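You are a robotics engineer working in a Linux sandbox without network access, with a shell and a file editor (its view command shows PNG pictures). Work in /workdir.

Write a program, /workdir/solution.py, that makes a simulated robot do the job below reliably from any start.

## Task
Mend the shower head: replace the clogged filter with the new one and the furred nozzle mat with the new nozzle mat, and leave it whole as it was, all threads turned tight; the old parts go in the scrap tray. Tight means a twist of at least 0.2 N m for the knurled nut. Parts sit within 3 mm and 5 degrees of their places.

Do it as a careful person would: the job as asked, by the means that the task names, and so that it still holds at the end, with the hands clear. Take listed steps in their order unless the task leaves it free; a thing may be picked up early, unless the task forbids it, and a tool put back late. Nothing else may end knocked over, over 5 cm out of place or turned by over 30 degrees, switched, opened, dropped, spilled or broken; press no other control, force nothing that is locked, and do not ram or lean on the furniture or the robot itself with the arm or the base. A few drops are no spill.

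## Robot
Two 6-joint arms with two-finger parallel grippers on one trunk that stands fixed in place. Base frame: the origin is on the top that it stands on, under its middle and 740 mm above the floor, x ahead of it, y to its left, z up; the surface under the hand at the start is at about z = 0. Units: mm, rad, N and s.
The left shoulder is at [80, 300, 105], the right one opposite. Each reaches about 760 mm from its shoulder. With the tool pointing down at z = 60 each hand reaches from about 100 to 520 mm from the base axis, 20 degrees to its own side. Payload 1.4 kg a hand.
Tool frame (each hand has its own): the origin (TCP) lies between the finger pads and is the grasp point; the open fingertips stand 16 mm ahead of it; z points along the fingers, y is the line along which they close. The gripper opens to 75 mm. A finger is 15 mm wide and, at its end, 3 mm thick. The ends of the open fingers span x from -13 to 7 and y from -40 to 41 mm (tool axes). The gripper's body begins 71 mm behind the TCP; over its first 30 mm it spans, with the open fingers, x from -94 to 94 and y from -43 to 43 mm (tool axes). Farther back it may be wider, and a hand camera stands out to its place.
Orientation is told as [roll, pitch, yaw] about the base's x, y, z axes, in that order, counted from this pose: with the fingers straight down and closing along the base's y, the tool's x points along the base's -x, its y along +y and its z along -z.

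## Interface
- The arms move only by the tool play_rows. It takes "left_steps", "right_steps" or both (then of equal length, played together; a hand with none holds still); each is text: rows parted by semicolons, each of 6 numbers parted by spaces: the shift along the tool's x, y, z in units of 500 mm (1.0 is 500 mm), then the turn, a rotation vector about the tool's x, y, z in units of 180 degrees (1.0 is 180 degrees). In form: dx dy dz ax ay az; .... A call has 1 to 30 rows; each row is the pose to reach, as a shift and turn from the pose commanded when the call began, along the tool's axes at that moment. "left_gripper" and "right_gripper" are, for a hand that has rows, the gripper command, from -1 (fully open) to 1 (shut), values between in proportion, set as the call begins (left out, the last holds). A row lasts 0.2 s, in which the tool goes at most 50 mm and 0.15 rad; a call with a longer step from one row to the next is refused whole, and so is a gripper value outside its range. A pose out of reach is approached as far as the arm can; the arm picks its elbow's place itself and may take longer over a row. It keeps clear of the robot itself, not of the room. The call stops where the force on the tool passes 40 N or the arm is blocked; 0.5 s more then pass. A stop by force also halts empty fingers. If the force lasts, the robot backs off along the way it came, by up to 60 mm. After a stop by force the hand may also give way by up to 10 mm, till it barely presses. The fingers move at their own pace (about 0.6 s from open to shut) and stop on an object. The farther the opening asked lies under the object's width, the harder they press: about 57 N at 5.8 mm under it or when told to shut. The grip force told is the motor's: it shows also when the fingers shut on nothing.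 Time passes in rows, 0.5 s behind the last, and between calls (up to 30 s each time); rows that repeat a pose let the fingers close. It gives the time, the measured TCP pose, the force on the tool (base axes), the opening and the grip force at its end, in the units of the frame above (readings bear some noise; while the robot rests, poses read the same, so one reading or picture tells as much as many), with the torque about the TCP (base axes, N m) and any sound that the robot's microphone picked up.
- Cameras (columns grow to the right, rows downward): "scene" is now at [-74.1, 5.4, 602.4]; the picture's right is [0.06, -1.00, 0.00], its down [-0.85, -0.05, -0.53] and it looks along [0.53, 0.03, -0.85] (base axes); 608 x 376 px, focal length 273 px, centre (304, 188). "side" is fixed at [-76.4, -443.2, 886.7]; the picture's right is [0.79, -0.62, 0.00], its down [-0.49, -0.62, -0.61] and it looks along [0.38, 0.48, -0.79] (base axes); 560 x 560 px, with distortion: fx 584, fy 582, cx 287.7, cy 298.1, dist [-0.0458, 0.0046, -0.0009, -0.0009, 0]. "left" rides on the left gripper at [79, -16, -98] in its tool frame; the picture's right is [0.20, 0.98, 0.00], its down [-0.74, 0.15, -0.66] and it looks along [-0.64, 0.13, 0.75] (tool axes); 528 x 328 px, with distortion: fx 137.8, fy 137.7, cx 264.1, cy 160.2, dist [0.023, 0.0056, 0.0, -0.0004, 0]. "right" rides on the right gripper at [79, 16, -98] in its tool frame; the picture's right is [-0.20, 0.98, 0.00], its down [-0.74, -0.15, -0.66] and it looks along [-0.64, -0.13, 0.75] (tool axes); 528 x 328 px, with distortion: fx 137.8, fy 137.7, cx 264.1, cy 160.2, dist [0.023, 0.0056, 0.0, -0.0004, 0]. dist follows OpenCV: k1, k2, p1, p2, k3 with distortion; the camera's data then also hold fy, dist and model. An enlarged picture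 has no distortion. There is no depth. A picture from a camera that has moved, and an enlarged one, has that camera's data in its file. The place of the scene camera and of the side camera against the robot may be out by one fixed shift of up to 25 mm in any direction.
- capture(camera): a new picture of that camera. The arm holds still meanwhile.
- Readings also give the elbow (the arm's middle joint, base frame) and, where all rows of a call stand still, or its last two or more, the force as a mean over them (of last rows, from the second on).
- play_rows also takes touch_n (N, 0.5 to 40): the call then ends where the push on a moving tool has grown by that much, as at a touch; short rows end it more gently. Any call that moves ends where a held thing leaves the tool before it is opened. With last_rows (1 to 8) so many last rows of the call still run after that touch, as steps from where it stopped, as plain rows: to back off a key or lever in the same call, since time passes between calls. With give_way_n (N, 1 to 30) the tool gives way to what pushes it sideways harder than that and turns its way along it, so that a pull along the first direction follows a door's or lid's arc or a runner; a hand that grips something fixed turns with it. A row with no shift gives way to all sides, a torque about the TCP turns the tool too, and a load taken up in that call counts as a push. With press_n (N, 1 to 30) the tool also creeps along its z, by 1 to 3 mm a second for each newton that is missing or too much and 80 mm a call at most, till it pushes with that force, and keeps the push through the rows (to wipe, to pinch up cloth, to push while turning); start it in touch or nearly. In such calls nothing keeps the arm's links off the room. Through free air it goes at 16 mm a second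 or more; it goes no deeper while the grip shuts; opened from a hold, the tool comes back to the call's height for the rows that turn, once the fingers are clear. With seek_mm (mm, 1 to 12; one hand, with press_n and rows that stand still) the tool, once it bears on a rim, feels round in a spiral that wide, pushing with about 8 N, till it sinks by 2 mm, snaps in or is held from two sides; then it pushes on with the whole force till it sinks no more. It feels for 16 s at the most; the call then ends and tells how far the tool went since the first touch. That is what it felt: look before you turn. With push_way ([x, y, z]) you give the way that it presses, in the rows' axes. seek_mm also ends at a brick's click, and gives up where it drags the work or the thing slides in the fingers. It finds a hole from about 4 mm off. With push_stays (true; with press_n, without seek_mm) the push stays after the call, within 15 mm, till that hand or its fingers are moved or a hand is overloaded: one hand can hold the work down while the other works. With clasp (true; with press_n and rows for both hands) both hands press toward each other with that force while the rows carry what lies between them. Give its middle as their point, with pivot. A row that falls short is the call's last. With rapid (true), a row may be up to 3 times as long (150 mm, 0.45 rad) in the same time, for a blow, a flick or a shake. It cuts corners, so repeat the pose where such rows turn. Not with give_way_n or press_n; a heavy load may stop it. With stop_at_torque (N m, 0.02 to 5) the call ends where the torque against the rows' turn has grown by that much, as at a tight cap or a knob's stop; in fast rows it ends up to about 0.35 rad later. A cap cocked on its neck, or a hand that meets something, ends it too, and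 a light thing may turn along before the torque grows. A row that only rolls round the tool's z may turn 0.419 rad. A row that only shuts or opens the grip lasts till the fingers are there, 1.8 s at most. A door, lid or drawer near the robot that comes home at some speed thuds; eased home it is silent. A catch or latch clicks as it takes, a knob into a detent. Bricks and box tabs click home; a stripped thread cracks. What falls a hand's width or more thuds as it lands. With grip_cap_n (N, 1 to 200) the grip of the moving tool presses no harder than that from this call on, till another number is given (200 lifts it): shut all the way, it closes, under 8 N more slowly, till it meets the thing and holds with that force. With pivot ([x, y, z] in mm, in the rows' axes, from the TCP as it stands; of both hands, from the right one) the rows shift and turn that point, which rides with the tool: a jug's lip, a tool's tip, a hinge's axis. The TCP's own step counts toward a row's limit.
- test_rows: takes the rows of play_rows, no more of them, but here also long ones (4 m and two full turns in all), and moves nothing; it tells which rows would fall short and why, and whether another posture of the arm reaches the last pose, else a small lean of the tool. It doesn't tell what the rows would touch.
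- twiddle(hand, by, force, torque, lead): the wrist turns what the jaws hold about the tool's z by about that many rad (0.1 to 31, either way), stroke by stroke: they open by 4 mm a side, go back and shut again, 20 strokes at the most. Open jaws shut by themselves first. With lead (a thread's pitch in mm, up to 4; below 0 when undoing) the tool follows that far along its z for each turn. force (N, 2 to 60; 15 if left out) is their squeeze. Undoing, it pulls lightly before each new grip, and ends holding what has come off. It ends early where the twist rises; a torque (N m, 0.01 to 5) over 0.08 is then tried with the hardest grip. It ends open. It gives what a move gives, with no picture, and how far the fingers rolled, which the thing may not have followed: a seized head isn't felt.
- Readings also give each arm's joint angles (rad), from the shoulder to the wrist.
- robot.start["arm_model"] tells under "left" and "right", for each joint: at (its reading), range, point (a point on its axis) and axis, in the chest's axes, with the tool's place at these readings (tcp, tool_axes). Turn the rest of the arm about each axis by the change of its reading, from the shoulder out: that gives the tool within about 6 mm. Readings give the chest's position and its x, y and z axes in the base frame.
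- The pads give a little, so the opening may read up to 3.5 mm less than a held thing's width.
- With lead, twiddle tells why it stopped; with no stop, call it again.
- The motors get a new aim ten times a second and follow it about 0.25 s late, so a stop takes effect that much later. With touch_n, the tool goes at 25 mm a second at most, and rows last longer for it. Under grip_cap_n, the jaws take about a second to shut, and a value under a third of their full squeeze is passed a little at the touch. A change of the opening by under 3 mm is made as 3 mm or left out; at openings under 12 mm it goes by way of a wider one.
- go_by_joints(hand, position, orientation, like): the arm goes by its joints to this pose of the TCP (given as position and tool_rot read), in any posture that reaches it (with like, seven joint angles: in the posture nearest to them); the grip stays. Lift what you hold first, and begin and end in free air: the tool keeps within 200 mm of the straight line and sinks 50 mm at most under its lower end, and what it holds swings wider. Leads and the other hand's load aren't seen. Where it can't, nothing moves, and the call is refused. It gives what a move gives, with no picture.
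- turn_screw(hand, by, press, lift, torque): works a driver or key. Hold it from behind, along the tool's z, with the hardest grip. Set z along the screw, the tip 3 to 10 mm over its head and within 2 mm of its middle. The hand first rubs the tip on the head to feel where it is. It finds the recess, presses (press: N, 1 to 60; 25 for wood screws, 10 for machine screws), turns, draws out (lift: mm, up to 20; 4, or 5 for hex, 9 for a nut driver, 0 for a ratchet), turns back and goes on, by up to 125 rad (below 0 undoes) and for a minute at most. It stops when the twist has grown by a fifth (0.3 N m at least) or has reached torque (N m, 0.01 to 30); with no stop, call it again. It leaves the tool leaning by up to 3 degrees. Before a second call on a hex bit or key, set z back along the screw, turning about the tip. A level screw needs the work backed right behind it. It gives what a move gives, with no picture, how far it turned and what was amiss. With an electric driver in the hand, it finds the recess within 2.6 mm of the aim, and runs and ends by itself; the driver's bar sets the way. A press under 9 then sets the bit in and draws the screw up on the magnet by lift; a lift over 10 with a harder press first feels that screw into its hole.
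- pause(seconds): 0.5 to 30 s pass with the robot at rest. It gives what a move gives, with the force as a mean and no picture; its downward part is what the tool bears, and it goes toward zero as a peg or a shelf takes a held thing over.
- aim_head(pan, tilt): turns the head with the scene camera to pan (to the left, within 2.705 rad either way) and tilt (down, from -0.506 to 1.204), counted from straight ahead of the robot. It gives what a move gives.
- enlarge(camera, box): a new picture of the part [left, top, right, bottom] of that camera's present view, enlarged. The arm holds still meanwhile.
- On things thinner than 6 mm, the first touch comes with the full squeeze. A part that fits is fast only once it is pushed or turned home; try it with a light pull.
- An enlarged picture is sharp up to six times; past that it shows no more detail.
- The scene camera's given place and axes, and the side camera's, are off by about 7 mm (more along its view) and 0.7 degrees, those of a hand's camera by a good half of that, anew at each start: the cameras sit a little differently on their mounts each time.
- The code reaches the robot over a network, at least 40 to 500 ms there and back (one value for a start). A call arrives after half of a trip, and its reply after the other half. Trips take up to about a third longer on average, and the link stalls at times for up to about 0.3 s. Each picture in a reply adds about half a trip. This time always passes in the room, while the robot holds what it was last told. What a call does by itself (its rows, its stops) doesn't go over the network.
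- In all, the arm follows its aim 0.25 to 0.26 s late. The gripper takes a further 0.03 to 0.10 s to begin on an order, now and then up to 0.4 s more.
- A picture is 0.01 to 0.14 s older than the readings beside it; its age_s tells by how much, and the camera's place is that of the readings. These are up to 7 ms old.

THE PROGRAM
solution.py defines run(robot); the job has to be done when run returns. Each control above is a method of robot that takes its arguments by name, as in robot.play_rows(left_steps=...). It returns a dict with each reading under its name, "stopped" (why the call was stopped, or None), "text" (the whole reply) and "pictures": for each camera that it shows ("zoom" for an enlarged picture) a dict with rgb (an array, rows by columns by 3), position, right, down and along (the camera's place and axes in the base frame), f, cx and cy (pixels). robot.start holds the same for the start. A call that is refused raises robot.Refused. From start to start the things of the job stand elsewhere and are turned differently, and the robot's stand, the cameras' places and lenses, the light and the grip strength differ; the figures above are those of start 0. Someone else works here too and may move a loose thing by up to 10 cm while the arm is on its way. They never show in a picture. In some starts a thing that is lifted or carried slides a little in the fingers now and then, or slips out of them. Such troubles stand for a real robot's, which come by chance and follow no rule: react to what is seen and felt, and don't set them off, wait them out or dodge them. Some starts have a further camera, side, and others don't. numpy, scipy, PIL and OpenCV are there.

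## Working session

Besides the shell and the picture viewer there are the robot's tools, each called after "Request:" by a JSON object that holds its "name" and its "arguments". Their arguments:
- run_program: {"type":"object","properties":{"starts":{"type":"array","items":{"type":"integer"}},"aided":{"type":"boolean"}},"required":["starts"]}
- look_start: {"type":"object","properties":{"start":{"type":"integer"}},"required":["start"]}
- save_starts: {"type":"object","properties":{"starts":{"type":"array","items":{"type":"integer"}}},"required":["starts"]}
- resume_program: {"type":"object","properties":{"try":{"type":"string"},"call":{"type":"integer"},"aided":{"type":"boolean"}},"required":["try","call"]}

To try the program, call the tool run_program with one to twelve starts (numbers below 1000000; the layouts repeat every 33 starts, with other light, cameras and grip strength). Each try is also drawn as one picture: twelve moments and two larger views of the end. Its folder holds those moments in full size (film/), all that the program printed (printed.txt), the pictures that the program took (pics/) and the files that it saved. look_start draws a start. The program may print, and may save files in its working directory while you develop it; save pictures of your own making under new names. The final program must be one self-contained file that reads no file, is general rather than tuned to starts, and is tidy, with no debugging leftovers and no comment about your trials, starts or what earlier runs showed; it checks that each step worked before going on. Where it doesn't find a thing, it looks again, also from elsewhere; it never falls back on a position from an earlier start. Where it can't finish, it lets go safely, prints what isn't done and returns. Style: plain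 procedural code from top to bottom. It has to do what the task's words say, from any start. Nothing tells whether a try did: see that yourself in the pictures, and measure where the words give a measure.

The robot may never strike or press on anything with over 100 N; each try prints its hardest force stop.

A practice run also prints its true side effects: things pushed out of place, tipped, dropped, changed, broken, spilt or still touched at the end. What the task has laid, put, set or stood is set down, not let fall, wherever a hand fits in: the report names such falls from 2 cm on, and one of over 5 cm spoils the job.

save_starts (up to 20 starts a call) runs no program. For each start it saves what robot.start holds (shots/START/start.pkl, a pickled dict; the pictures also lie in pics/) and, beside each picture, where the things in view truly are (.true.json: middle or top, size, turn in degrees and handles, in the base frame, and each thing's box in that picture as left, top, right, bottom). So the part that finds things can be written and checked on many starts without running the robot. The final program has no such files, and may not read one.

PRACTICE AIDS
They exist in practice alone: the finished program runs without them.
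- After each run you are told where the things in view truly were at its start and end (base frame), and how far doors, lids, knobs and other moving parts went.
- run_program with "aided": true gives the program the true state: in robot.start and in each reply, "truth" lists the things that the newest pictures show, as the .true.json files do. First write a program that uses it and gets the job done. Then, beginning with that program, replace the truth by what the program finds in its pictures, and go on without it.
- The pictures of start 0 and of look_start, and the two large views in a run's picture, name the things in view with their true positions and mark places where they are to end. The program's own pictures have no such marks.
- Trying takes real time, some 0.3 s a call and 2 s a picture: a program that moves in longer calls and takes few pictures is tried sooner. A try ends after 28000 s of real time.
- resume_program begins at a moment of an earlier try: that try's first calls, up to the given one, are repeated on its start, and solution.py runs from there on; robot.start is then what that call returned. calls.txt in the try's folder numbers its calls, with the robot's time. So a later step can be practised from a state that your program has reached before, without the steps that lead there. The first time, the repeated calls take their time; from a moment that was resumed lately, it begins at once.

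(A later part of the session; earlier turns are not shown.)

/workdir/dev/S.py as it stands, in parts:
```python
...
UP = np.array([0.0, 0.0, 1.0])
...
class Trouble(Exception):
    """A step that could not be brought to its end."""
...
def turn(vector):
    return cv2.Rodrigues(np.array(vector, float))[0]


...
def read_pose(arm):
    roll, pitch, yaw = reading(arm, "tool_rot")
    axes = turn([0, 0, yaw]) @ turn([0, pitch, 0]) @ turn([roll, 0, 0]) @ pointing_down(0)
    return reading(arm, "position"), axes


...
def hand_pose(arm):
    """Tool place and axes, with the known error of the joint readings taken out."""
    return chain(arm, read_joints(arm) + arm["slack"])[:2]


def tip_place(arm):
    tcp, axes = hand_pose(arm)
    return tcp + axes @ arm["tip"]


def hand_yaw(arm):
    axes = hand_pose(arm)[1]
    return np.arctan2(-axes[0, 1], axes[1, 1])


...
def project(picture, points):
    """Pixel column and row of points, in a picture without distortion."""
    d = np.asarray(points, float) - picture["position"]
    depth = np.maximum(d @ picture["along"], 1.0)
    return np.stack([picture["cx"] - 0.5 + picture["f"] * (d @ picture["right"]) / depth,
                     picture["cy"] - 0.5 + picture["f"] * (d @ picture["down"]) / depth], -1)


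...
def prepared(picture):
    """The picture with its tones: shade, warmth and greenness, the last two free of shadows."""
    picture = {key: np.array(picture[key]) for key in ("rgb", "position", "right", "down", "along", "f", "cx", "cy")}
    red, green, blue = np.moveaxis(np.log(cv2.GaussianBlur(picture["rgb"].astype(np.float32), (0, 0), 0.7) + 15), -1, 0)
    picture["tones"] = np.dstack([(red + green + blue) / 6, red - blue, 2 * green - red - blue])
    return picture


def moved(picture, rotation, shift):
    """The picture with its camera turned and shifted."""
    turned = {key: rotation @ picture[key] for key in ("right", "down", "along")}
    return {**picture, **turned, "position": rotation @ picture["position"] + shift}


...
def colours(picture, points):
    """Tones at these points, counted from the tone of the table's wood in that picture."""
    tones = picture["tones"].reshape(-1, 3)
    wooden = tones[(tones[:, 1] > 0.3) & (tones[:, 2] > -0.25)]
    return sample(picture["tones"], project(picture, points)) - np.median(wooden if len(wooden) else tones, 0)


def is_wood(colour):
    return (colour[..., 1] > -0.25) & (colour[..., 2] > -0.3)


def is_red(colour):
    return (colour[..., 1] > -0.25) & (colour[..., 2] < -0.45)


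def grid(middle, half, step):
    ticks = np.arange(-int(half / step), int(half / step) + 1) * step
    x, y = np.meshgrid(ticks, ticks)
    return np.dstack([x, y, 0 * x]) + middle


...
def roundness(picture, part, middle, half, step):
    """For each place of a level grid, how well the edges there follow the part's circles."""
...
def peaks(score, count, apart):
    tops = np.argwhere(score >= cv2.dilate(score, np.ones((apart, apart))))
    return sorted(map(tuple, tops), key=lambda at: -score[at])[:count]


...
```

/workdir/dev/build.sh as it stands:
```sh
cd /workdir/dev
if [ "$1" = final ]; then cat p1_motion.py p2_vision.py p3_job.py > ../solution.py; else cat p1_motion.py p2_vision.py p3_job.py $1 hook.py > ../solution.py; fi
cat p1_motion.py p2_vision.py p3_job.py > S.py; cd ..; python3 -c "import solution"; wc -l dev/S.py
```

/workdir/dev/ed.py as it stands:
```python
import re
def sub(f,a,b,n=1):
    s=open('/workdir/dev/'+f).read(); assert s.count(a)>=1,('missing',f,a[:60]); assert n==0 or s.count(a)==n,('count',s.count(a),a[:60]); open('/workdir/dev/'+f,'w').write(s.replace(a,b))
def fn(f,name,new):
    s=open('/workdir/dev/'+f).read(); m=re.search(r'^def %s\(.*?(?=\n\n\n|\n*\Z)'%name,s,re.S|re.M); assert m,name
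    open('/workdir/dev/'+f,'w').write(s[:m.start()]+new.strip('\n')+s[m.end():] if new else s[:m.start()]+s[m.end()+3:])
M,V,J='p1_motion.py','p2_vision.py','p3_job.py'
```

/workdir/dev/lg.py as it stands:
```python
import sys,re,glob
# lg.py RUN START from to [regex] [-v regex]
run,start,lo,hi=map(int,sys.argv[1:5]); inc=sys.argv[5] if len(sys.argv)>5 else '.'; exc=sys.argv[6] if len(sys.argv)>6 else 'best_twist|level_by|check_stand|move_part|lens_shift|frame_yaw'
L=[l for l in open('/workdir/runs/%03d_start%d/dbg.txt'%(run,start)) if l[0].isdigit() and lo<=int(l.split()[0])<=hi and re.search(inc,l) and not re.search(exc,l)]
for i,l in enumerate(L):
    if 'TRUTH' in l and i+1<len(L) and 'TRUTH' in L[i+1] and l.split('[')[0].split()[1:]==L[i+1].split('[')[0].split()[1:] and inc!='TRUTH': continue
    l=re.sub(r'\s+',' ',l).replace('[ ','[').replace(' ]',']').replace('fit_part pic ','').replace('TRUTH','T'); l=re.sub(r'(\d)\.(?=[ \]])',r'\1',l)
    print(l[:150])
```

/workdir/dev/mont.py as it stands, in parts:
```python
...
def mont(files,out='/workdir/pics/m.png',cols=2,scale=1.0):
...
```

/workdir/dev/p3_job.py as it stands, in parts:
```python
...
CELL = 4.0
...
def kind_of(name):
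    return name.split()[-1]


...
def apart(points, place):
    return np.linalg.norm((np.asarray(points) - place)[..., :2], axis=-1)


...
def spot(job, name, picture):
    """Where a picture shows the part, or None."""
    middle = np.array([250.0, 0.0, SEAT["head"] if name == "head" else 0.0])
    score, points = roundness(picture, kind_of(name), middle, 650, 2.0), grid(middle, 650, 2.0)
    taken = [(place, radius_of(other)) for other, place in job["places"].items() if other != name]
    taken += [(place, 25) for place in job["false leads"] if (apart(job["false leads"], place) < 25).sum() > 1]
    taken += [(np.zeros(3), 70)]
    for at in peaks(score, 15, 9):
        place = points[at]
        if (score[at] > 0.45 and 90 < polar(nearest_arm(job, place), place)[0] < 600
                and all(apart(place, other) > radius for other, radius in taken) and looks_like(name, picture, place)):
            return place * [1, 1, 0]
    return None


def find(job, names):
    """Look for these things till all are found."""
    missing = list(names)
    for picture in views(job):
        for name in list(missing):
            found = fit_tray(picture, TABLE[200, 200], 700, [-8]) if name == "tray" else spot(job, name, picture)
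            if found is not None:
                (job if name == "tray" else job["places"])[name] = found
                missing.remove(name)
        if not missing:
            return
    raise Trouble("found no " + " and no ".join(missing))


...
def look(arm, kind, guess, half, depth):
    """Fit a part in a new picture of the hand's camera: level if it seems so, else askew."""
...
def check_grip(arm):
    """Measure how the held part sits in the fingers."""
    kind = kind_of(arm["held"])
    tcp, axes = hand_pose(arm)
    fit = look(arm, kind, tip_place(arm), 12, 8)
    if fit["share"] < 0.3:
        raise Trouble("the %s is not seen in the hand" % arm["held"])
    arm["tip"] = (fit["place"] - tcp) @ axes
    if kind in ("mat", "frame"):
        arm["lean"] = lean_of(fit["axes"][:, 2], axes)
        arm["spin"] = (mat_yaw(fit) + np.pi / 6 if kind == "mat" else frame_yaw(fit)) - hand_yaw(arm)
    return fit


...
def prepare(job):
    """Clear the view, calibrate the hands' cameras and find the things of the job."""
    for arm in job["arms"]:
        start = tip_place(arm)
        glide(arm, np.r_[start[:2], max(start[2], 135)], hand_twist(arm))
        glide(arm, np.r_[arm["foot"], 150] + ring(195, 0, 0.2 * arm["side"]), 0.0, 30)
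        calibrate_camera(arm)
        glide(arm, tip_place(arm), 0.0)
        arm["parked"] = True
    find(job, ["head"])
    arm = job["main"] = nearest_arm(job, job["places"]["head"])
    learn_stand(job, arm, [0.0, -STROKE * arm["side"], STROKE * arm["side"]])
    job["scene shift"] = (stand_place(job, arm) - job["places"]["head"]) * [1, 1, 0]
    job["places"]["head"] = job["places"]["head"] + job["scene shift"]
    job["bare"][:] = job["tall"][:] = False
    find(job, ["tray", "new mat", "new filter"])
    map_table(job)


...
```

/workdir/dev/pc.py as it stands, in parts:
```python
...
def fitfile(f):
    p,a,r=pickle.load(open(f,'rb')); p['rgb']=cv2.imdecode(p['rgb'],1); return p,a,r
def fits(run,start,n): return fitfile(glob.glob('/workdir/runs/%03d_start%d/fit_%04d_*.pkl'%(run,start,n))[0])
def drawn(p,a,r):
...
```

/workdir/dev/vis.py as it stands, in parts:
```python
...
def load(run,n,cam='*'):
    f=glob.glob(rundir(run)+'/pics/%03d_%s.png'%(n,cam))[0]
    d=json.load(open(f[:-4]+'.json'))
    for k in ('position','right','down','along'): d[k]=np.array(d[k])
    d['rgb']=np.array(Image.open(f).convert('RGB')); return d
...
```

Request:
{"name": "run_program", "arguments": {"starts": [40,41], "aided": true}}

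```text
start 40: the program crashed; ended at 36 s after 29 calls; force stops 0; side effects: none; picture: runs/025_start40/film.png
truly, at the start (base frame, mm): new filter middle [118.0, -54.0, 5.0], turned -20.0 degrees; new nozzle mat middle [120.0, 123.0, 8.0], turned 139.0 degrees; face frame middle [256.0, -42.0, 89.0], turned -89.0 degrees; knurled nut middle [256.0, -42.0, 105.0], turned -89.0 degrees; furred nozzle mat middle [256.0, -42.0, 85.0], turned -89.0 degrees; scrap tray top [326.0, -253.0, 4.0], turned -86.0 degrees; scrap tray middle [326.0, -253.0, 13.0], turned -86.0 degrees; shower head leaflet middle [596.0, -25.0, 133.0], turned -91.0 degrees
truly, at the end (base frame, mm): new filter middle [118.0, -54.0, 5.0], turned -20.0 degrees; new nozzle mat middle [120.0, 123.0, 8.0], turned 139.0 degrees; face frame middle [256.0, -42.0, 89.0], turned -89.0 degrees; knurled nut middle [256.0, -42.0, 105.0], turned -89.0 degrees; furred nozzle mat middle [256.0, -42.0, 85.0], turned -89.0 degrees; scrap tray top [326.0, -253.0, 4.0], turned -86.0 degrees; scrap tray middle [326.0, -253.0, 13.0], turned -86.0 degrees; shower head leaflet middle [596.0, -25.0, 133.0], turned -91.0 degrees
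solution.py:586: RuntimeWarning: overflow encountered in multiply
  return cv2.distanceTransform(free.astype(np.uint8), cv2.DIST_L2, 5) * CELL
Traceback (most recent call last):
  File "solution.py", line 1481, in run
    _run(_Spy(robot))
    ~~~~^^^^^^^^^^^^^
  File "solution.py", line 1432, in run
    prepare(job); move_part(job, "nut", set_aside); arm = job['main']; true = shows_bore
    ~~~~~~~^^^^^
  File "solution.py", line 1390, in prepare
    find(job, ["tray", "new mat", "new filter"])
    ~~~~^^^^^^^^^^^^^^^^^^^^^^^^^^^^^^^^^^^^^^^^
  File "solution.py", line 1501, in g
    try: r = f(*a, **k)
             ~^^^^^^^^^
  File "solution.py", line 841, in find
    for picture in views(job):
                   ~~~~~^^^^^
  File "solution.py", line 788, in views
    park(job, arm)
    ~~~~^^^^^^^^^^
  File "solution.py", line 763, in park
    travel(job, arm, np.r_[arm["foot"], 0] + ring(195, 0, bearing * arm["side"]), 0.0, 150)
    ~~~~~~^^^^^^^^^^^^^^^^^^^^^^^^^^^^^^^^^^^^^^^^^^^^^^^^^^^^^^^^^^^^^^^^^^^^^^^^^^^^^^^^^
  File "solution.py", line 757, in travel
    play(arm, route(job, arm, place, twist, height, lean))
    ~~~~^^^^^^^^^^^^^^^^^^^^^^^^^^^^^^^^^^^^^^^^^^^^^^^^^^
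  File "solution.py", line 200, in play
    count = int(max(np.linalg.norm(end - start) / 40, np.linalg.norm(swing) / 0.145)) + 1
            ~~~^^^^^^^^^^^^^^^^^^^^^^^^^^^^^^^^^^^^^^^^^^^^^^^^^^^^^^^^^^^^^^^^^^^^^^
ValueError: cannot convert float NaN to integer

start 41: the program crashed; ended at 487 s after 300 calls; force stops 0; side effects: rose nut is still touched; picture: runs/025_start41/film.png
truly, at the start (base frame, mm): new filter middle [118.0, -111.0, 5.0], turned 17.0 degrees; new nozzle mat middle [304.0, -139.0, 8.0], turned 125.0 degrees; face frame middle [186.0, 10.0, 89.0], turned 94.0 degrees; knurled nut middle [186.0, 10.0, 105.0], turned 94.0 degrees; furred nozzle mat middle [186.0, 10.0, 85.0], turned 94.0 degrees; scrap tray top [307.0, 192.0, 4.0], turned 119.0 degrees; scrap tray middle [307.0, 192.0, 13.0], turned 119.0 degrees
truly, at the end (base frame, mm): new filter middle [118.0, -111.0, 5.0], turned 17.0 degrees; new nozzle mat middle [304.0, -139.0, 8.0], turned 125.0 degrees; face frame middle [186.0, 10.0, 89.0], turned 94.0 degrees; knurled nut middle [253.0, 369.0, 16.0], turned -48.0 degrees; furred nozzle mat middle [186.0, 10.0, 85.0], turned 94.0 degrees; scrap tray top [307.0, 192.0, 4.0], turned 119.0 degrees; scrap tray middle [307.0, 192.0, 13.0], turned 119.0 degrees
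solution.py:586: RuntimeWarning: overflow encountered in multiply
  return cv2.distanceTransform(free.astype(np.uint8), cv2.DIST_L2, 5) * CELL
Traceback (most recent call last):
  File "solution.py", line 1441, in run
    set_aside(job, arm)
    ~~~~~~~~~^^^^^^^^^^
  File "solution.py", line 1501, in g
    try: r = f(*a, **k)
             ~^^^^^^^^^
  File "solution.py", line 1018, in set_aside
    job["places"][name] = lay_down(arm, place, twist)
                          ~~~~~~~~^^^^^^^^^^^^^^^^^^^
  File "solution.py", line 1007, in lay_down
    raise Trouble("the %s finds no level rest" % name)
<run_path>.Trouble: the nut finds no level rest

During handling of the above exception, another exception occurred:

Traceback (most recent call last):
  File "solution.py", line 1481, in run
    _run(_Spy(robot))
    ~~~~^^^^^^^^^^^^^
  File "solution.py", line 1449, in run
    if arm['held']: set_aside(job, arm)
                    ~~~~~~~~~^^^^^^^^^^
  File "solution.py", line 1501, in g
    try: r = f(*a, **k)
             ~^^^^^^^^^
  File "solution.py", line 1018, in set_aside
    job["places"][name] = lay_down(arm, place, twist)
                          ~~~~~~~~^^^^^^^^^^^^^^^^^^^
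  File "solution.py", line 1007, in lay_down
    raise Trouble("the %s finds no level rest" % name)
<run_path>.Trouble: the nut finds no level rest
```

```bash
cd /workdir/dev && python3 - <<'E'
from ed import *
sub(J,'return cv2.distanceTransform(free.astype(np.uint8), cv2.DIST_L2, 5) * CELL','return np.minimum(cv2.distanceTransform(free.astype(np.uint8), cv2.DIST_L2, 5), len(free)) * CELL')
sub(J,'''    job["bare"][:] = job["tall"][:] = False
''','')
E
python3 lg.py 25 41 150 300 . 'level_by|check_stand|settle|check_grip|pick_up|set_aside' | cut -c1-130 | head -70
```

```text
151 nut [256.4 356.6 4] 60 8 -> fit[255.3 355.6 -0.8] tilt[-1.8 2.3] 0.99 
153 nut [255.3 355.6 -0.8] 25 8 -> fit[256.2 356.1 -1.1] tilt[-1.5 1.9] 1.00 
153 shows_bore pic [256.2 356.1 12.4] [0 0 1] -> True 
153 rated left [7.9 -1 0.6] 
159 go_over L nut [256.2 356.1 0] [-0 -0 -1] -> 0.29 
173 sink L [253.2 354 30] 0.29 -12 -> 6.36 at[253.1 352.6 6.6] F[1 1 1] Tz0.06 o53.7 g0 
175 T knurled nut [248, 358, 8, -132, 0] 
175 grasp_tumbled_nut L fit[256.2 356.1 -1.1] tilt[-1.5 1.9] 1.00 -> (0.29 [-0 -0 -1]) 
178 T knurled nut [242, 349, 49, -108, 70] 
179 nut [257.5 350.6 40.3] 12 8 -> fit[248.7 351.2 45.4] tilt[-0.3 0.6] 0.68 
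179 LEVEL False 
180 free_spot nut (L) -> [252 356 0] 
180 rated left [12 -1.6 0] 
185 T knurled nut [243, 351, 45, -108, 70] 
185 go_over L nut [252 356 0] -> 0.29 
186 nut [248.8 353 41.8] 12 8 -> fit[238.6 340.8 34.7] tilt[1.7 -2.6] 0.59 
195 T knurled nut [261, 367, 15, -104, 71] 
195 sink L [252 356 18] 0.29 -30.00 -> 3.03 at[257.5 355.7 3.2] F[0 1 -1] Tz-0.01 o25.7 g56 
196 T knurled nut [258, 367, 13, -70, 85] 
199 spot nut pic -> [284 374 0] 
200 spot nut pic -> [284 374 0] 
201 spot nut pic -> [284 374 0] 
202 spot nut pic -> [192 72 0] 
203 spot nut pic -> [192 72 0] 
204 spot nut pic -> [192 72 0] 
206 spot nut pic -> [196 74 0] 
208 spot nut pic -> [292 392 0] 
210 spot nut pic -> [-70 -120 0] 
210 move_part ROUND 1 0 
210 rated left [12.8 -0.4 0] 
212 go_over L nut [257.5 355.7 0] [0 0 1] -> -0.44 
214 nut [257.5 355.7 4] 60 8 -> fit[264.2 364.8 12.8] tilt[-1.3 -7.7] 0.62 
216 nut [264.2 364.8 12.8] 25 8 -> fit[267.4 367 6.9] tilt[5.1 -2.8] 0.68 
216 knurl pic [272.1 367.5 13] -> ([269.4 369.7 13] [-0.9 -0.5 -0]) 
218 knurl pic [269.4 369.7 13] -> ([270.8 365 13] [-0.8 -0.6 -0]) 
218 shows_bore pic [265 361 13] [-0.8 -0.6 -0] -> False 
218 rated left [-12.6 0.3 0.6] 
220 go_over L nut [270.8 365 0] [-0.8 -0.6 -0] -> 0.29 
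236 sink L [274.2 367.3 30] 0.29 -12 -> 2.19 at[274.4 367.3 2.7] F[0 1 -1] Tz0.00 o53.6 g0 
238 T knurled nut [258, 366, 14, -68, 85] 
238 grasp_tumbled_nut L fit[267.4 367 6.9] tilt[5.1 -2.8] 0.68 -> (0.29 [-0.8 -0.6 -0]) 
241 T knurled nut [266, 371, 48, -122, 22] 
242 nut [270.8 364.2 42.5] 12 8 -> fit[273.5 369.1 39.6] tilt[5.2 5.9] 0.75 
242 LEVEL False 
243 free_spot nut (L) -> [272 368 0] 
243 rated left [15 0.3 0] 
245 T knurled nut [267, 371, 53, -121, 23] 
245 go_over L nut [272 368 0] -> 0.29 
246 nut [274.6 369.5 44.3] 12 8 -> fit[274.6 369.4 44.4] tilt[4.9 5.5] 0.77 
253 T knurled nut [267, 371, 11, -123, 16] 
255 sink L [272 368 18] 0.29 -30.00 -> 3.15 at[274 368.6 3.4] F[-0 -0 -0] Tz0.00 o25.5 g56 
256 T knurled nut [268, 372, 8, -123, 0] 
257 move_part ROUND 2 1 
257 rated left [12.4 -1.3 0] 
259 go_over L nut [274 368.6 0] [0 0 1] -> -1.32 
261 nut [274 368.6 4] 60 8 -> fit[281.6 369.6 -3.9] tilt[2.4 0.5] 0.90 
263 nut [281.6 369.6 -3.9] 25 8 -> fit[281 370.2 -2] tilt[2.8 1.4] 0.96 
263 shows_bore pic [281 370.2 11.5] [0 0 1] -> False 
263 rated left [-1.1 -1.8 0.6] 
265 go_over L nut [281 370.2 0] [-0 -0 -1] -> -1.75 
280 sink L [281.6 366.4 30] -1.75 -12 -> 2.01 at[283.5 366.2 1.9] F[-2 -1 1] Tz-0.02 o53.6 g0 
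282 T knurled nut [270, 372, 9, -123, 0] 
282 grasp_tumbled_nut L fit[281 370.2 -2] tilt[2.8 1.4] 0.96 -> (-1.75 [-0 -0 -1]) 
285 T knurled nut [269, 364, 47, -148, 67] 
286 nut [283.1 365.6 44.8] 12 8 -> fit[284.4 359.6 49.5] tilt[-1.1 -1] 0.48 
286 LEVEL False 
287 free_spot nut (L) -> [280 368 0] 
287 rated left [3.2 -0.1 0] 
289 T knurled nut [269, 369, 40, -51, 59] 
289 go_over L nut [280 368 0] -> -0.15 
```

```bash
cd /workdir/dev && python3 - <<'E'
from ed import *
sub(J,'''    taken += [(place, 25) for place in job["false leads"] if (apart(job["false leads"], place) < 25).sum() > 1]
    taken += [(np.zeros(3), 70)]
''','''    taken += [(place, 20) for place in job["false leads"]] + [(np.zeros(3), 70)]
''')
sub(J,'''    raise Trouble("found no "''','''    job["false leads"] = []
    raise Trouble("found no "''')
sub(J,'''    kind = kind_of(arm["held"])
    tcp, axes = hand_pose(arm)
    fit = look(arm, kind, tip_place(arm), 12, 8)
''','''    kind = kind_of(arm["held"])
    if kind == "nut" and arm["lean"][2, 2] < np.cos(0.5):
        return
    tcp, axes = hand_pose(arm)
    fit = look(arm, kind, tip_place(arm), 12, 8)
''')
sub(J,''' - hand_yaw(arm)
    return fit
''',''' - hand_yaw(arm)
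''')
sub(J,'"""Measure how the held part sits in the fingers."""','"""Measure how the held part sits in the fingers; a nut that is being righted shows no clear outline."""')
E
sh build.sh x4.py
```

```text
1422 dev/S.py
```

Request:
{"name": "run_program", "arguments": {"starts": [40,41,42,43], "aided": true}}

```text
start 40: the program ran to its end; ended at 409 s after 208 calls; force stops 0; side effects: none; picture: runs/026_start40/film.png
truly, at the start (base frame, mm): new filter middle [118.0, -54.0, 5.0], turned -20.0 degrees; new nozzle mat middle [120.0, 123.0, 8.0], turned 139.0 degrees; face frame middle [256.0, -42.0, 89.0], turned -89.0 degrees; knurled nut middle [256.0, -42.0, 105.0], turned -89.0 degrees; furred nozzle mat middle [256.0, -42.0, 85.0], turned -89.0 degrees; scrap tray top [326.0, -253.0, 4.0], turned -86.0 degrees; scrap tray middle [326.0, -253.0, 13.0], turned -86.0 degrees; shower head leaflet middle [596.0, -25.0, 133.0], turned -91.0 degrees
truly, at the end (base frame, mm): new filter middle [118.0, -54.0, 5.0], turned -20.0 degrees; new nozzle mat middle [120.0, 123.0, 8.0], turned 139.0 degrees; face frame middle [256.0, -42.0, 89.0], turned -89.0 degrees; knurled nut middle [289.0, -440.0, 13.0], turned -141.0 degrees; furred nozzle mat middle [256.0, -42.0, 85.0], turned -89.0 degrees; scrap tray top [326.0, -253.0, 4.0], turned -86.0 degrees; scrap tray middle [326.0, -253.0, 13.0], turned -86.0 degrees

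start 41: the program crashed; ended at 349 s after 191 calls; force stops 0; side effects: rose nut is still touched; picture: runs/026_start41/film.png
truly, at the start (base frame, mm): new filter middle [118.0, -111.0, 5.0], turned 17.0 degrees; new nozzle mat middle [304.0, -139.0, 8.0], turned 125.0 degrees; face frame middle [186.0, 10.0, 89.0], turned 94.0 degrees; knurled nut middle [186.0, 10.0, 105.0], turned 94.0 degrees; furred nozzle mat middle [186.0, 10.0, 85.0], turned 94.0 degrees; scrap tray top [307.0, 192.0, 4.0], turned 119.0 degrees; scrap tray middle [307.0, 192.0, 13.0], turned 119.0 degrees
truly, at the end (base frame, mm): new filter middle [118.0, -111.0, 5.0], turned 17.0 degrees; new nozzle mat middle [304.0, -139.0, 8.0], turned 125.0 degrees; face frame middle [186.0, 10.0, 89.0], turned 94.0 degrees; knurled nut middle [240.0, 353.0, 49.0], turned -118.0 degrees; furred nozzle mat middle [186.0, 10.0, 85.0], turned 94.0 degrees; scrap tray top [307.0, 192.0, 4.0], turned 119.0 degrees; scrap tray middle [307.0, 192.0, 13.0], turned 119.0 degrees
Traceback (most recent call last):
  File "solution.py", line 1439, in run
    log('LEVEL', pick_up(job, arm, 'nut'))
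                 ~~~~~~~^^^^^^^^^^^^^^^^^
  File "solution.py", line 1501, in g
    try: r = f(*a, **k)
             ~^^^^^^^^^
  File "solution.py", line 1100, in pick_up
    glide(arm, tip_place(arm), twist)
    ~~~~~^^^^^^^^^^^^^^^^^^^^^^^^^^^^
  File "solution.py", line 236, in glide
    play(arm, along(arm, np.linspace(start, place, count)[1:], np.linspace(start_twist, twist, count)[1:]))
    ~~~~^^^^^^^^^^^^^^^^^^^^^^^^^^^^^^^^^^^^^^^^^^^^^^^^^^^^^^^^^^^^^^^^^^^^^^^^^^^^^^^^^^^^^^^^^^^^^^^^^^^
  File "solution.py", line 212, in play
    raise Trouble("the %s arm came to a halt: %s" % (arm["hand"], reply["stopped"] or "out of reach"))
<run_path>.Trouble: the left arm came to a halt: out of reach

During handling of the above exception, another exception occurred:

Traceback (most recent call last):
  File "solution.py", line 1481, in run
    _run(_Spy(robot))
    ~~~~^^^^^^^^^^^^^
  File "solution.py", line 1449, in run
    if arm['held']: set_aside(job, arm)
                    ~~~~~~~~~^^^^^^^^^^
  File "solution.py", line 1501, in g
    try: r = f(*a, **k)
             ~^^^^^^^^^
  File "solution.py", line 1017, in set_aside
    twist = go_over(job, arm, name, place)
  File "solution.py", line 1501, in g
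    try: r = f(*a, **k)
             ~^^^^^^^^^
  File "solution.py", line 701, in go_over
    raise Trouble("the %s arm does not reach the place of the %s" % (arm["hand"], name))
<run_path>.Trouble: the left arm does not reach the place of the nut

start 42: the program crashed; ended at 514 s after 294 calls; force stops 0; side effects: rose nut is still touched; picture: runs/026_start42/film.png
truly, at the start (base frame, mm): new filter middle [353.0, 89.0, 5.0], turned 23.0 degrees; new nozzle mat middle [376.0, 342.0, 8.0], turned -73.0 degrees; face frame middle [258.0, 36.0, 89.0], turned -85.0 degrees; knurled nut middle [258.0, 36.0, 105.0], turned -85.0 degrees; furred nozzle mat middle [258.0, 36.0, 85.0], turned -85.0 degrees; scrap tray top [299.0, -191.0, 4.0], turned -104.0 degrees; scrap tray middle [299.0, -191.0, 13.0], turned -104.0 degrees; shower head leaflet middle [618.0, 34.0, 133.0], turned -85.0 degrees
truly, at the end (base frame, mm): new filter middle [353.0, 89.0, 5.0], turned 23.0 degrees; new nozzle mat middle [376.0, 342.0, 8.0], turned -73.0 degrees; face frame middle [258.0, 36.0, 89.0], turned -85.0 degrees; knurled nut middle [271.0, 210.0, 15.0], turned -144.0 degrees; furred nozzle mat middle [258.0, 36.0, 85.0], turned -85.0 degrees; scrap tray top [299.0, -191.0, 4.0], turned -104.0 degrees; scrap tray middle [299.0, -191.0, 13.0], turned -104.0 degrees; shower head leaflet middle [618.0, 34.0, 133.0], turned -85.0 degrees
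Traceback (most recent call last):
  File "solution.py", line 1441, in run
    set_aside(job, arm)
    ~~~~~~~~~^^^^^^^^^^
  File "solution.py", line 1501, in g
    try: r = f(*a, **k)
             ~^^^^^^^^^
  File "solution.py", line 1019, in set_aside
    job["places"][name] = lay_down(arm, place, twist)
                          ~~~~~~~~^^^^^^^^^^^^^^^^^^^
  File "solution.py", line 1008, in lay_down
    raise Trouble("the %s finds no level rest" % name)
<run_path>.Trouble: the nut finds no level rest

During handling of the above exception, another exception occurred:

Traceback (most recent call last):
  File "solution.py", line 1481, in run
    _run(_Spy(robot))
    ~~~~^^^^^^^^^^^^^
  File "solution.py", line 1449, in run
    if arm['held']: set_aside(job, arm)
                    ~~~~~~~~~^^^^^^^^^^
  File "solution.py", line 1501, in g
    try: r = f(*a, **k)
             ~^^^^^^^^^
  File "solution.py", line 1019, in set_aside
    job["places"][name] = lay_down(arm, place, twist)
                          ~~~~~~~~^^^^^^^^^^^^^^^^^^^
  File "solution.py", line 1008, in lay_down
    raise Trouble("the %s finds no level rest" % name)
<run_path>.Trouble: the nut finds no level rest

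start 43: the program ran to its end; ended at 412 s after 212 calls; force stops 0; side effects: none; picture: runs/026_start43/film.png
truly, at the start (base frame, mm): new filter middle [100.0, -22.0, 5.0], turned 53.0 degrees; new nozzle mat middle [159.0, 171.0, 8.0], turned 5.0 degrees; face frame middle [272.0, -69.0, 89.0], turned -86.0 degrees; knurled nut middle [272.0, -69.0, 105.0], turned -86.0 degrees; furred nozzle mat middle [272.0, -69.0, 85.0], turned -86.0 degrees; scrap tray top [271.0, -295.0, 4.0], turned -106.0 degrees; scrap tray middle [271.0, -295.0, 13.0], turned -106.0 degrees; shower head leaflet middle [542.0, -32.0, 133.0], turned -101.0 degrees
truly, at the end (base frame, mm): new filter middle [100.0, -22.0, 5.0], turned 53.0 degrees; new nozzle mat middle [159.0, 171.0, 8.0], turned 5.0 degrees; face frame middle [272.0, -69.0, 89.0], turned -86.0 degrees; knurled nut middle [415.0, -409.0, 13.0], turned 148.0 degrees; furred nozzle mat middle [272.0, -69.0, 86.0], turned -86.0 degrees; scrap tray top [271.0, -295.0, 4.0], turned -106.0 degrees; scrap tray middle [271.0, -295.0, 13.0], turned -106.0 degrees; shower head leaflet middle [542.0, -32.0, 133.0], turned -101.0 degrees
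```

```bash
cd /workdir/dev && X='level_by|check_stand|settle|check_grip|pick_up  . nut$|set_aside  .$|spot |rated'; python3 lg.py 26 40 180 210 . "$X" | cut -c1-110 | head -14; python3 lg.py 26 43 196 215 'fit_part|TRUTH' "$X" | cut -c1-110 | head -6; python3 lg.py 26 42 205 294 'TRUTH|sink|ROUND|bore|TROUBLE' "$X" | cut -c1-110 | head -24; cat > t38.py <<'E'
import S,pc,numpy as np,glob,cv2
L=[]
for s in (40,43):
    for f in sorted(glob.glob('/workdir/runs/026_start%d/fit_*_nut.pkl'%s))[-3:]: L.append(cv2.resize(pc.drawn(*pc.fitfile(f)),(330,205)))
for s in (41,42,43):
    m=cv2.imread(sorted(glob.glob('/workdir/runs/026_start%d/map_*.png'%s))[-1])[...,::-1]; L.append(cv2.resize(m[35:365,110:315].transpose(1,0,2)[::-1,::-1],(330,205)))
pc.mont(L,cols=3)
E
python3 t38.py
```

```text
180 T knurled nut [289, -440, 13, -141, 85] 
194 move_part ROUND 1 0 
196 go_over R nut [274.1 -452.3 0] [0 0 1] -> -1.90 
198 nut [274.1 -452.3 4] 60 8 -> fit[248.5 -450 -22.5] tilt[-3.3 0.6] 0.00 
202 go_over R nut [274.1 -452.3 0] [0 0 1] -> 0.73 
204 nut [274.1 -452.3 4] 60 8 -> fit[281.1 -445.9 -10.1] tilt[1.2 0.3] 0.44 
206 go_over R nut [274.1 -452.3 0] [0 0 1] -> 1.90 
208 nut [274.1 -452.3 4] 60 8 -> fit[277.5 -437.3 -10.4] tilt[-1.4 -5] 0.48 
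208 pick_up R nut TROUBLE the nut is not where it was thought to be 
208 recover nut 
204 nut [408.2 -400.5 4] 60 8 -> fit[407 -408 3.5] tilt[0.5 -1.9] 0.40 
208 nut [408.2 -400.5 4] 60 8 -> fit[407.6 -399.7 9.3] tilt[-0.8 -0.4] 0.29 
212 nut [408.2 -400.5 4] 60 8 -> fit[406.9 -407.6 -8.6] tilt[0.1 -0.2] 0.40 
212 shows_bore pic [285.4 207.2 13] [-0.9 -0.4 -0] -> True 
228 sink L [289.4 209.1 30] 0.85 -12 -> 6.77 at[290.4 208.2 7.5] F[2 0 1] Tz-0.04 o54.0 g0 
243 T knurled nut [257, 201, 13, -159, 28] 
244 sink L [240 200 18] -1.02 -30.00 -> 7.07 at[240.8 200.3 7.5] F[0 0 2] Tz-0.02 o25.5 g57 
245 T knurled nut [259, 207, 8, -156, 0] 
246 move_part ROUND 2 1 
256 shows_bore pic [244.3 214.2 16.3] [0 0 1] -> True 
275 sink L [248.4 214.8 30] 0.58 -12 -> 5.79 at[248.7 214 6.3] F[-2 1 2] Tz-0.02 o53.5 g0 
285 T knurled nut [270, 209, 15, -144, 69] 
287 sink L [248 216 18] 0.44 -30.00 -> 18.32 at[249.9 215 18.8] F[-1 -0 0] Tz0.00 o25.5 g56 
287 set_aside L TROUBLE the nut finds no level rest 
291 T knurled nut [271, 210, 15, -144, 69] 
294 sink L [248 216 18] 0.44 -30.00 -> 18.30 at[251.3 214.9 18.8] F[1 -1 -1] Tz0.02 o25.5 g57 
294 set_aside L TROUBLE the nut finds no level rest 
```

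View /workdir/pics/m.png

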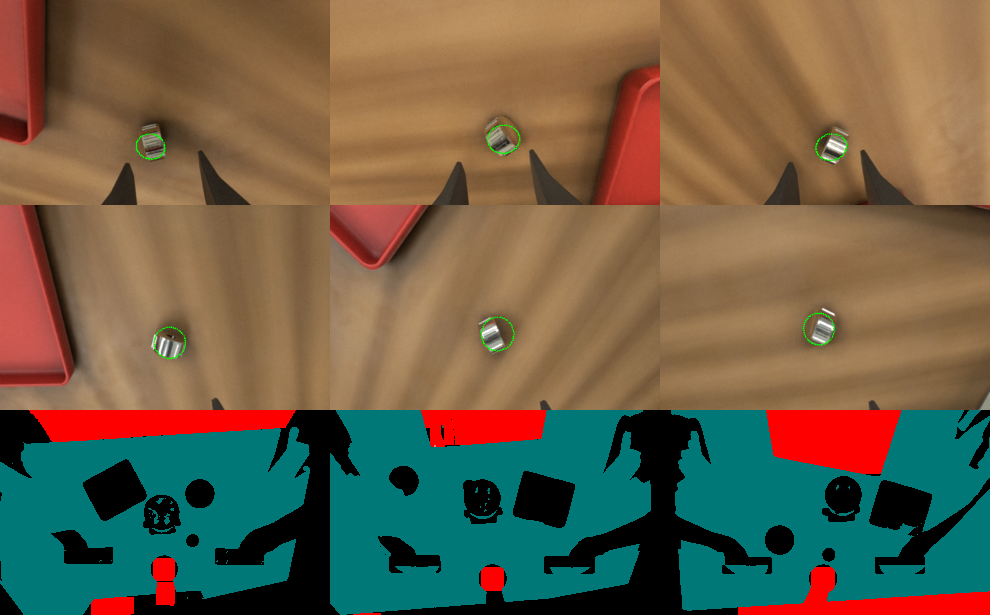

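```bash
cd /workdir/dev && cat > t39.py <<'E'
import S,pc,numpy as np,glob,cv2,pickle
from S import *
L=[]
for f in sorted(glob.glob('/workdir/runs/02[5-9]_start*/shows_bore_*.pkl')):
    p,(m,nrm),r=pc.fitfile(f); P=prepared(p); axes=turn(np.cross(UP,nrm)*np.pi/2)
    q=roundness(moved(P,axes.T,-m@axes),'bore',np.zeros(3),7,0.4).max()
    u=project(p,m).astype(int); k=int(20*p['f']/np.linalg.norm(m-p['position']))
    im=cv2.resize(p['rgb'][max(0,u[1]-k):u[1]+k,max(0,u[0]-k):u[0]+k],(160,160),interpolation=cv2.INTER_CUBIC); cv2.putText(im,'%s:%s %.2f'%(f.split('start')[1][:2],f[-7:-4],q),(2,12),0,.4,(255,255,0)); L.append(im)
pc.mont(L,cols=6)
E
python3 t39.py
```

```text
(no output)
```

View /workdir/pics/m.png

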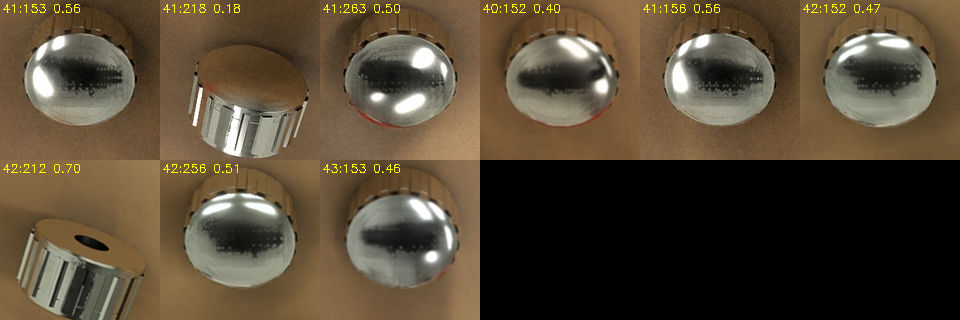

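```bash
cd /workdir/dev && cat > t40.py <<'E'
import S,pc,numpy as np,glob,cv2,pickle
from S import *
np.set_printoptions(precision=2,suppress=True,linewidth=200)
def glint(picture, middle, half, step):
    colour = colours(picture, grid(middle + 18 * UP, half, step))
    metal = (colour[..., 1] < -0.25) & (colour[..., 1] > -1.0)
    distance = np.abs(grid(0, 30, step) @ [1, 1j, 0])
    inner, outer = distance < 10, (distance > 21) & (distance < 30)
    return fftconvolve(metal & (colour[..., 0] > -0.2), inner / inner.sum(), "same") - 1.5 * fftconvolve(~(is_wood(colour) | is_red(colour)), outer / outer.sum(), "same")
q=[]
for f in sorted(glob.glob('/workdir/runs/02[0356]_start*/fit_*_nut.pkl')):
    p,a,r=pc.fitfile(f)
    if a[2]==25 and r['share']>.8: q.append(roundness(prepared(p),'bore',r['place']+13.5*r['axes'][:,2],1.3,0.4).max())
print(np.sort(q)[-8:],len(q))
for run,s,n in ((24,14,571),(24,14,577),(24,27,150),(24,27,152),(24,30,484),(24,30,139),(25,41,214),(25,41,216),(26,40,198),(26,40,204),(26,40,208),(26,43,204),(26,43,208),(26,43,212)):
    p,a,r=pc.fits(run,s,n); m=a[1]*[1,1,0]; sc=glint(prepared(p),m,90,1.0); print(s,n,[(round(sc[at],2).item(),grid(m,90,1.0)[at][:2].astype(int).tolist()) for at in peaks(sc,2,21)])
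for f in sorted(glob.glob('/workdir/runs/02[56]_start*/view_*.pkl')):
    p,pl,places=pickle.load(open(f,'rb')); m=np.array([250.,0,0]); sc=glint(prepared(p),m,650,2.0); G=grid(m,650,2.0)
    print(f.split('start')[1][:2],' '.join('%.2f@%d/%d'%(sc[at],apart(G[at],pl),apart(G[at],places['head'])) for at in peaks(sc,3,15) if sc[at]>.2),end=' | ')
E
python3 t40.py
```

```text
[0.44 0.44 0.45 0.47 0.47 0.49 0.51 0.52] 27
14 571 [(0.85, [254, -280]), (0.07, [315, -228])]
14 577 [(0.77, [253, -281]), (0.0, [209, -267])]
27 150 [(0.98, [322, 241]), (0.77, [389, 164])]
27 152 [(0.81, [322, 242]), (0.27, [390, 208])]
30 484 [(0.28, [354, -446]), (0.09, [349, -483])]
30 139 [(0.98, [309, -185]), (0.0, [257, -245])]
41 214 [(0.91, [274, 367]), (0.0, [217, 372])]
41 216 [(0.84, [274, 368]), (0.0, [256, 326])]
40 198 [(0.76, [266, -446]), (0.0, [224, -399])]
40 204 [(0.63, [274, -449]), (0.0, [232, -502])]
40 208 [(0.73, [270, -444]), (0.0, [193, -395])]
43 204 [(0.85, [404, -411]), (0.25, [328, -388])]
43 208 [(0.81, [405, -405]), (0.81, [406, -405])]
43 212 [(0.89, [404, -402]), (0.0, [442, -340])]
41 0.99@29/370 0.69@379/660 0.66@359/653 | 41 0.97@29/370 0.48@290/61 0.47@284/69 | 41 0.97@29/370 0.59@330/642 0.48@284/69 | 41 0.47@284/69 0.44@319/94 0.44@289/61 | 41 0.55@330/642 0.41@289/64 0.39@220/222 | 41 0.47@490/144 0.46@290/61 0.36@594/250 | 41 0.52@756/491 0.47@487/143 0.41@465/125 | 41 0.99@36/375 0.78@343/677 0.39@303/111 | 41 0.41@440/92 0.38@1008/659 0.36@339/46 | 40 0.97@8/413 0.46@431/693 0.46@1256/946 | 40 1.00@8/411 0.44@423/130 0.38@661/330 | 40 0.42@423/130 0.38@661/330 0.31@445/102 | 40 1.00@8/411 0.44@421/130 0.41@223/600 | 40 0.44@421/130 0.37@437/154 0.35@715/348 | 40 0.45@421/130 0.38@354/282 0.36@267/411 | 40 0.45@497/92 0.44@682/315 0.43@667/287 | 40 0.45@307/230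 0.44@432/152 0.43@746/420 | 40 1.00@27/431 0.45@410/140 0.44@311/234 | 42 1.00@26/185 0.46@1042/942 0.46@751/881 | 42 0.99@26/185 0.43@117/125 0.41@218/319 | 42 1.00@26/185 0.44@117/125 0.41@463/608 | 42 0.46@1042/942 0.44@117/125 0.38@452/360 | 42 0.41@463/608 0.39@270/290 0.35@332/424 | 42 0.38@461/307 0.38@486/338 0.35@642/483 | 42 0.78@19/179 0.44@112/123 0.44@463/312 | 42 0.44@208/235 0.43@256/269 0.42@276/377 | 42 0.44@204/236 0.41@254/273 0.40@460/308 | 43 0.60@432/66 0.51@18/373 0.48@542/664 | 43 0.45@497/171 0.40@401/239 0.39@398/400 | 43 0.55@434/68 0.44@497/171 0.38@516/196 | 43 0.48@542/664 0.45@497/171 0.45@13/372 | 43 0.44@507/177 0.35@741/380 0.34@876/508 | 43 0.48@542/664 0.44@495/171 0.39@400/400 | 43 0.44@832/465 0.44@715/351 0.39@184/197 | 43 0.55@773/424 0.46@436/263 0.45@394/226 | 43 0.45@353/345 0.44@442/256 0.43@401/218 | 
```

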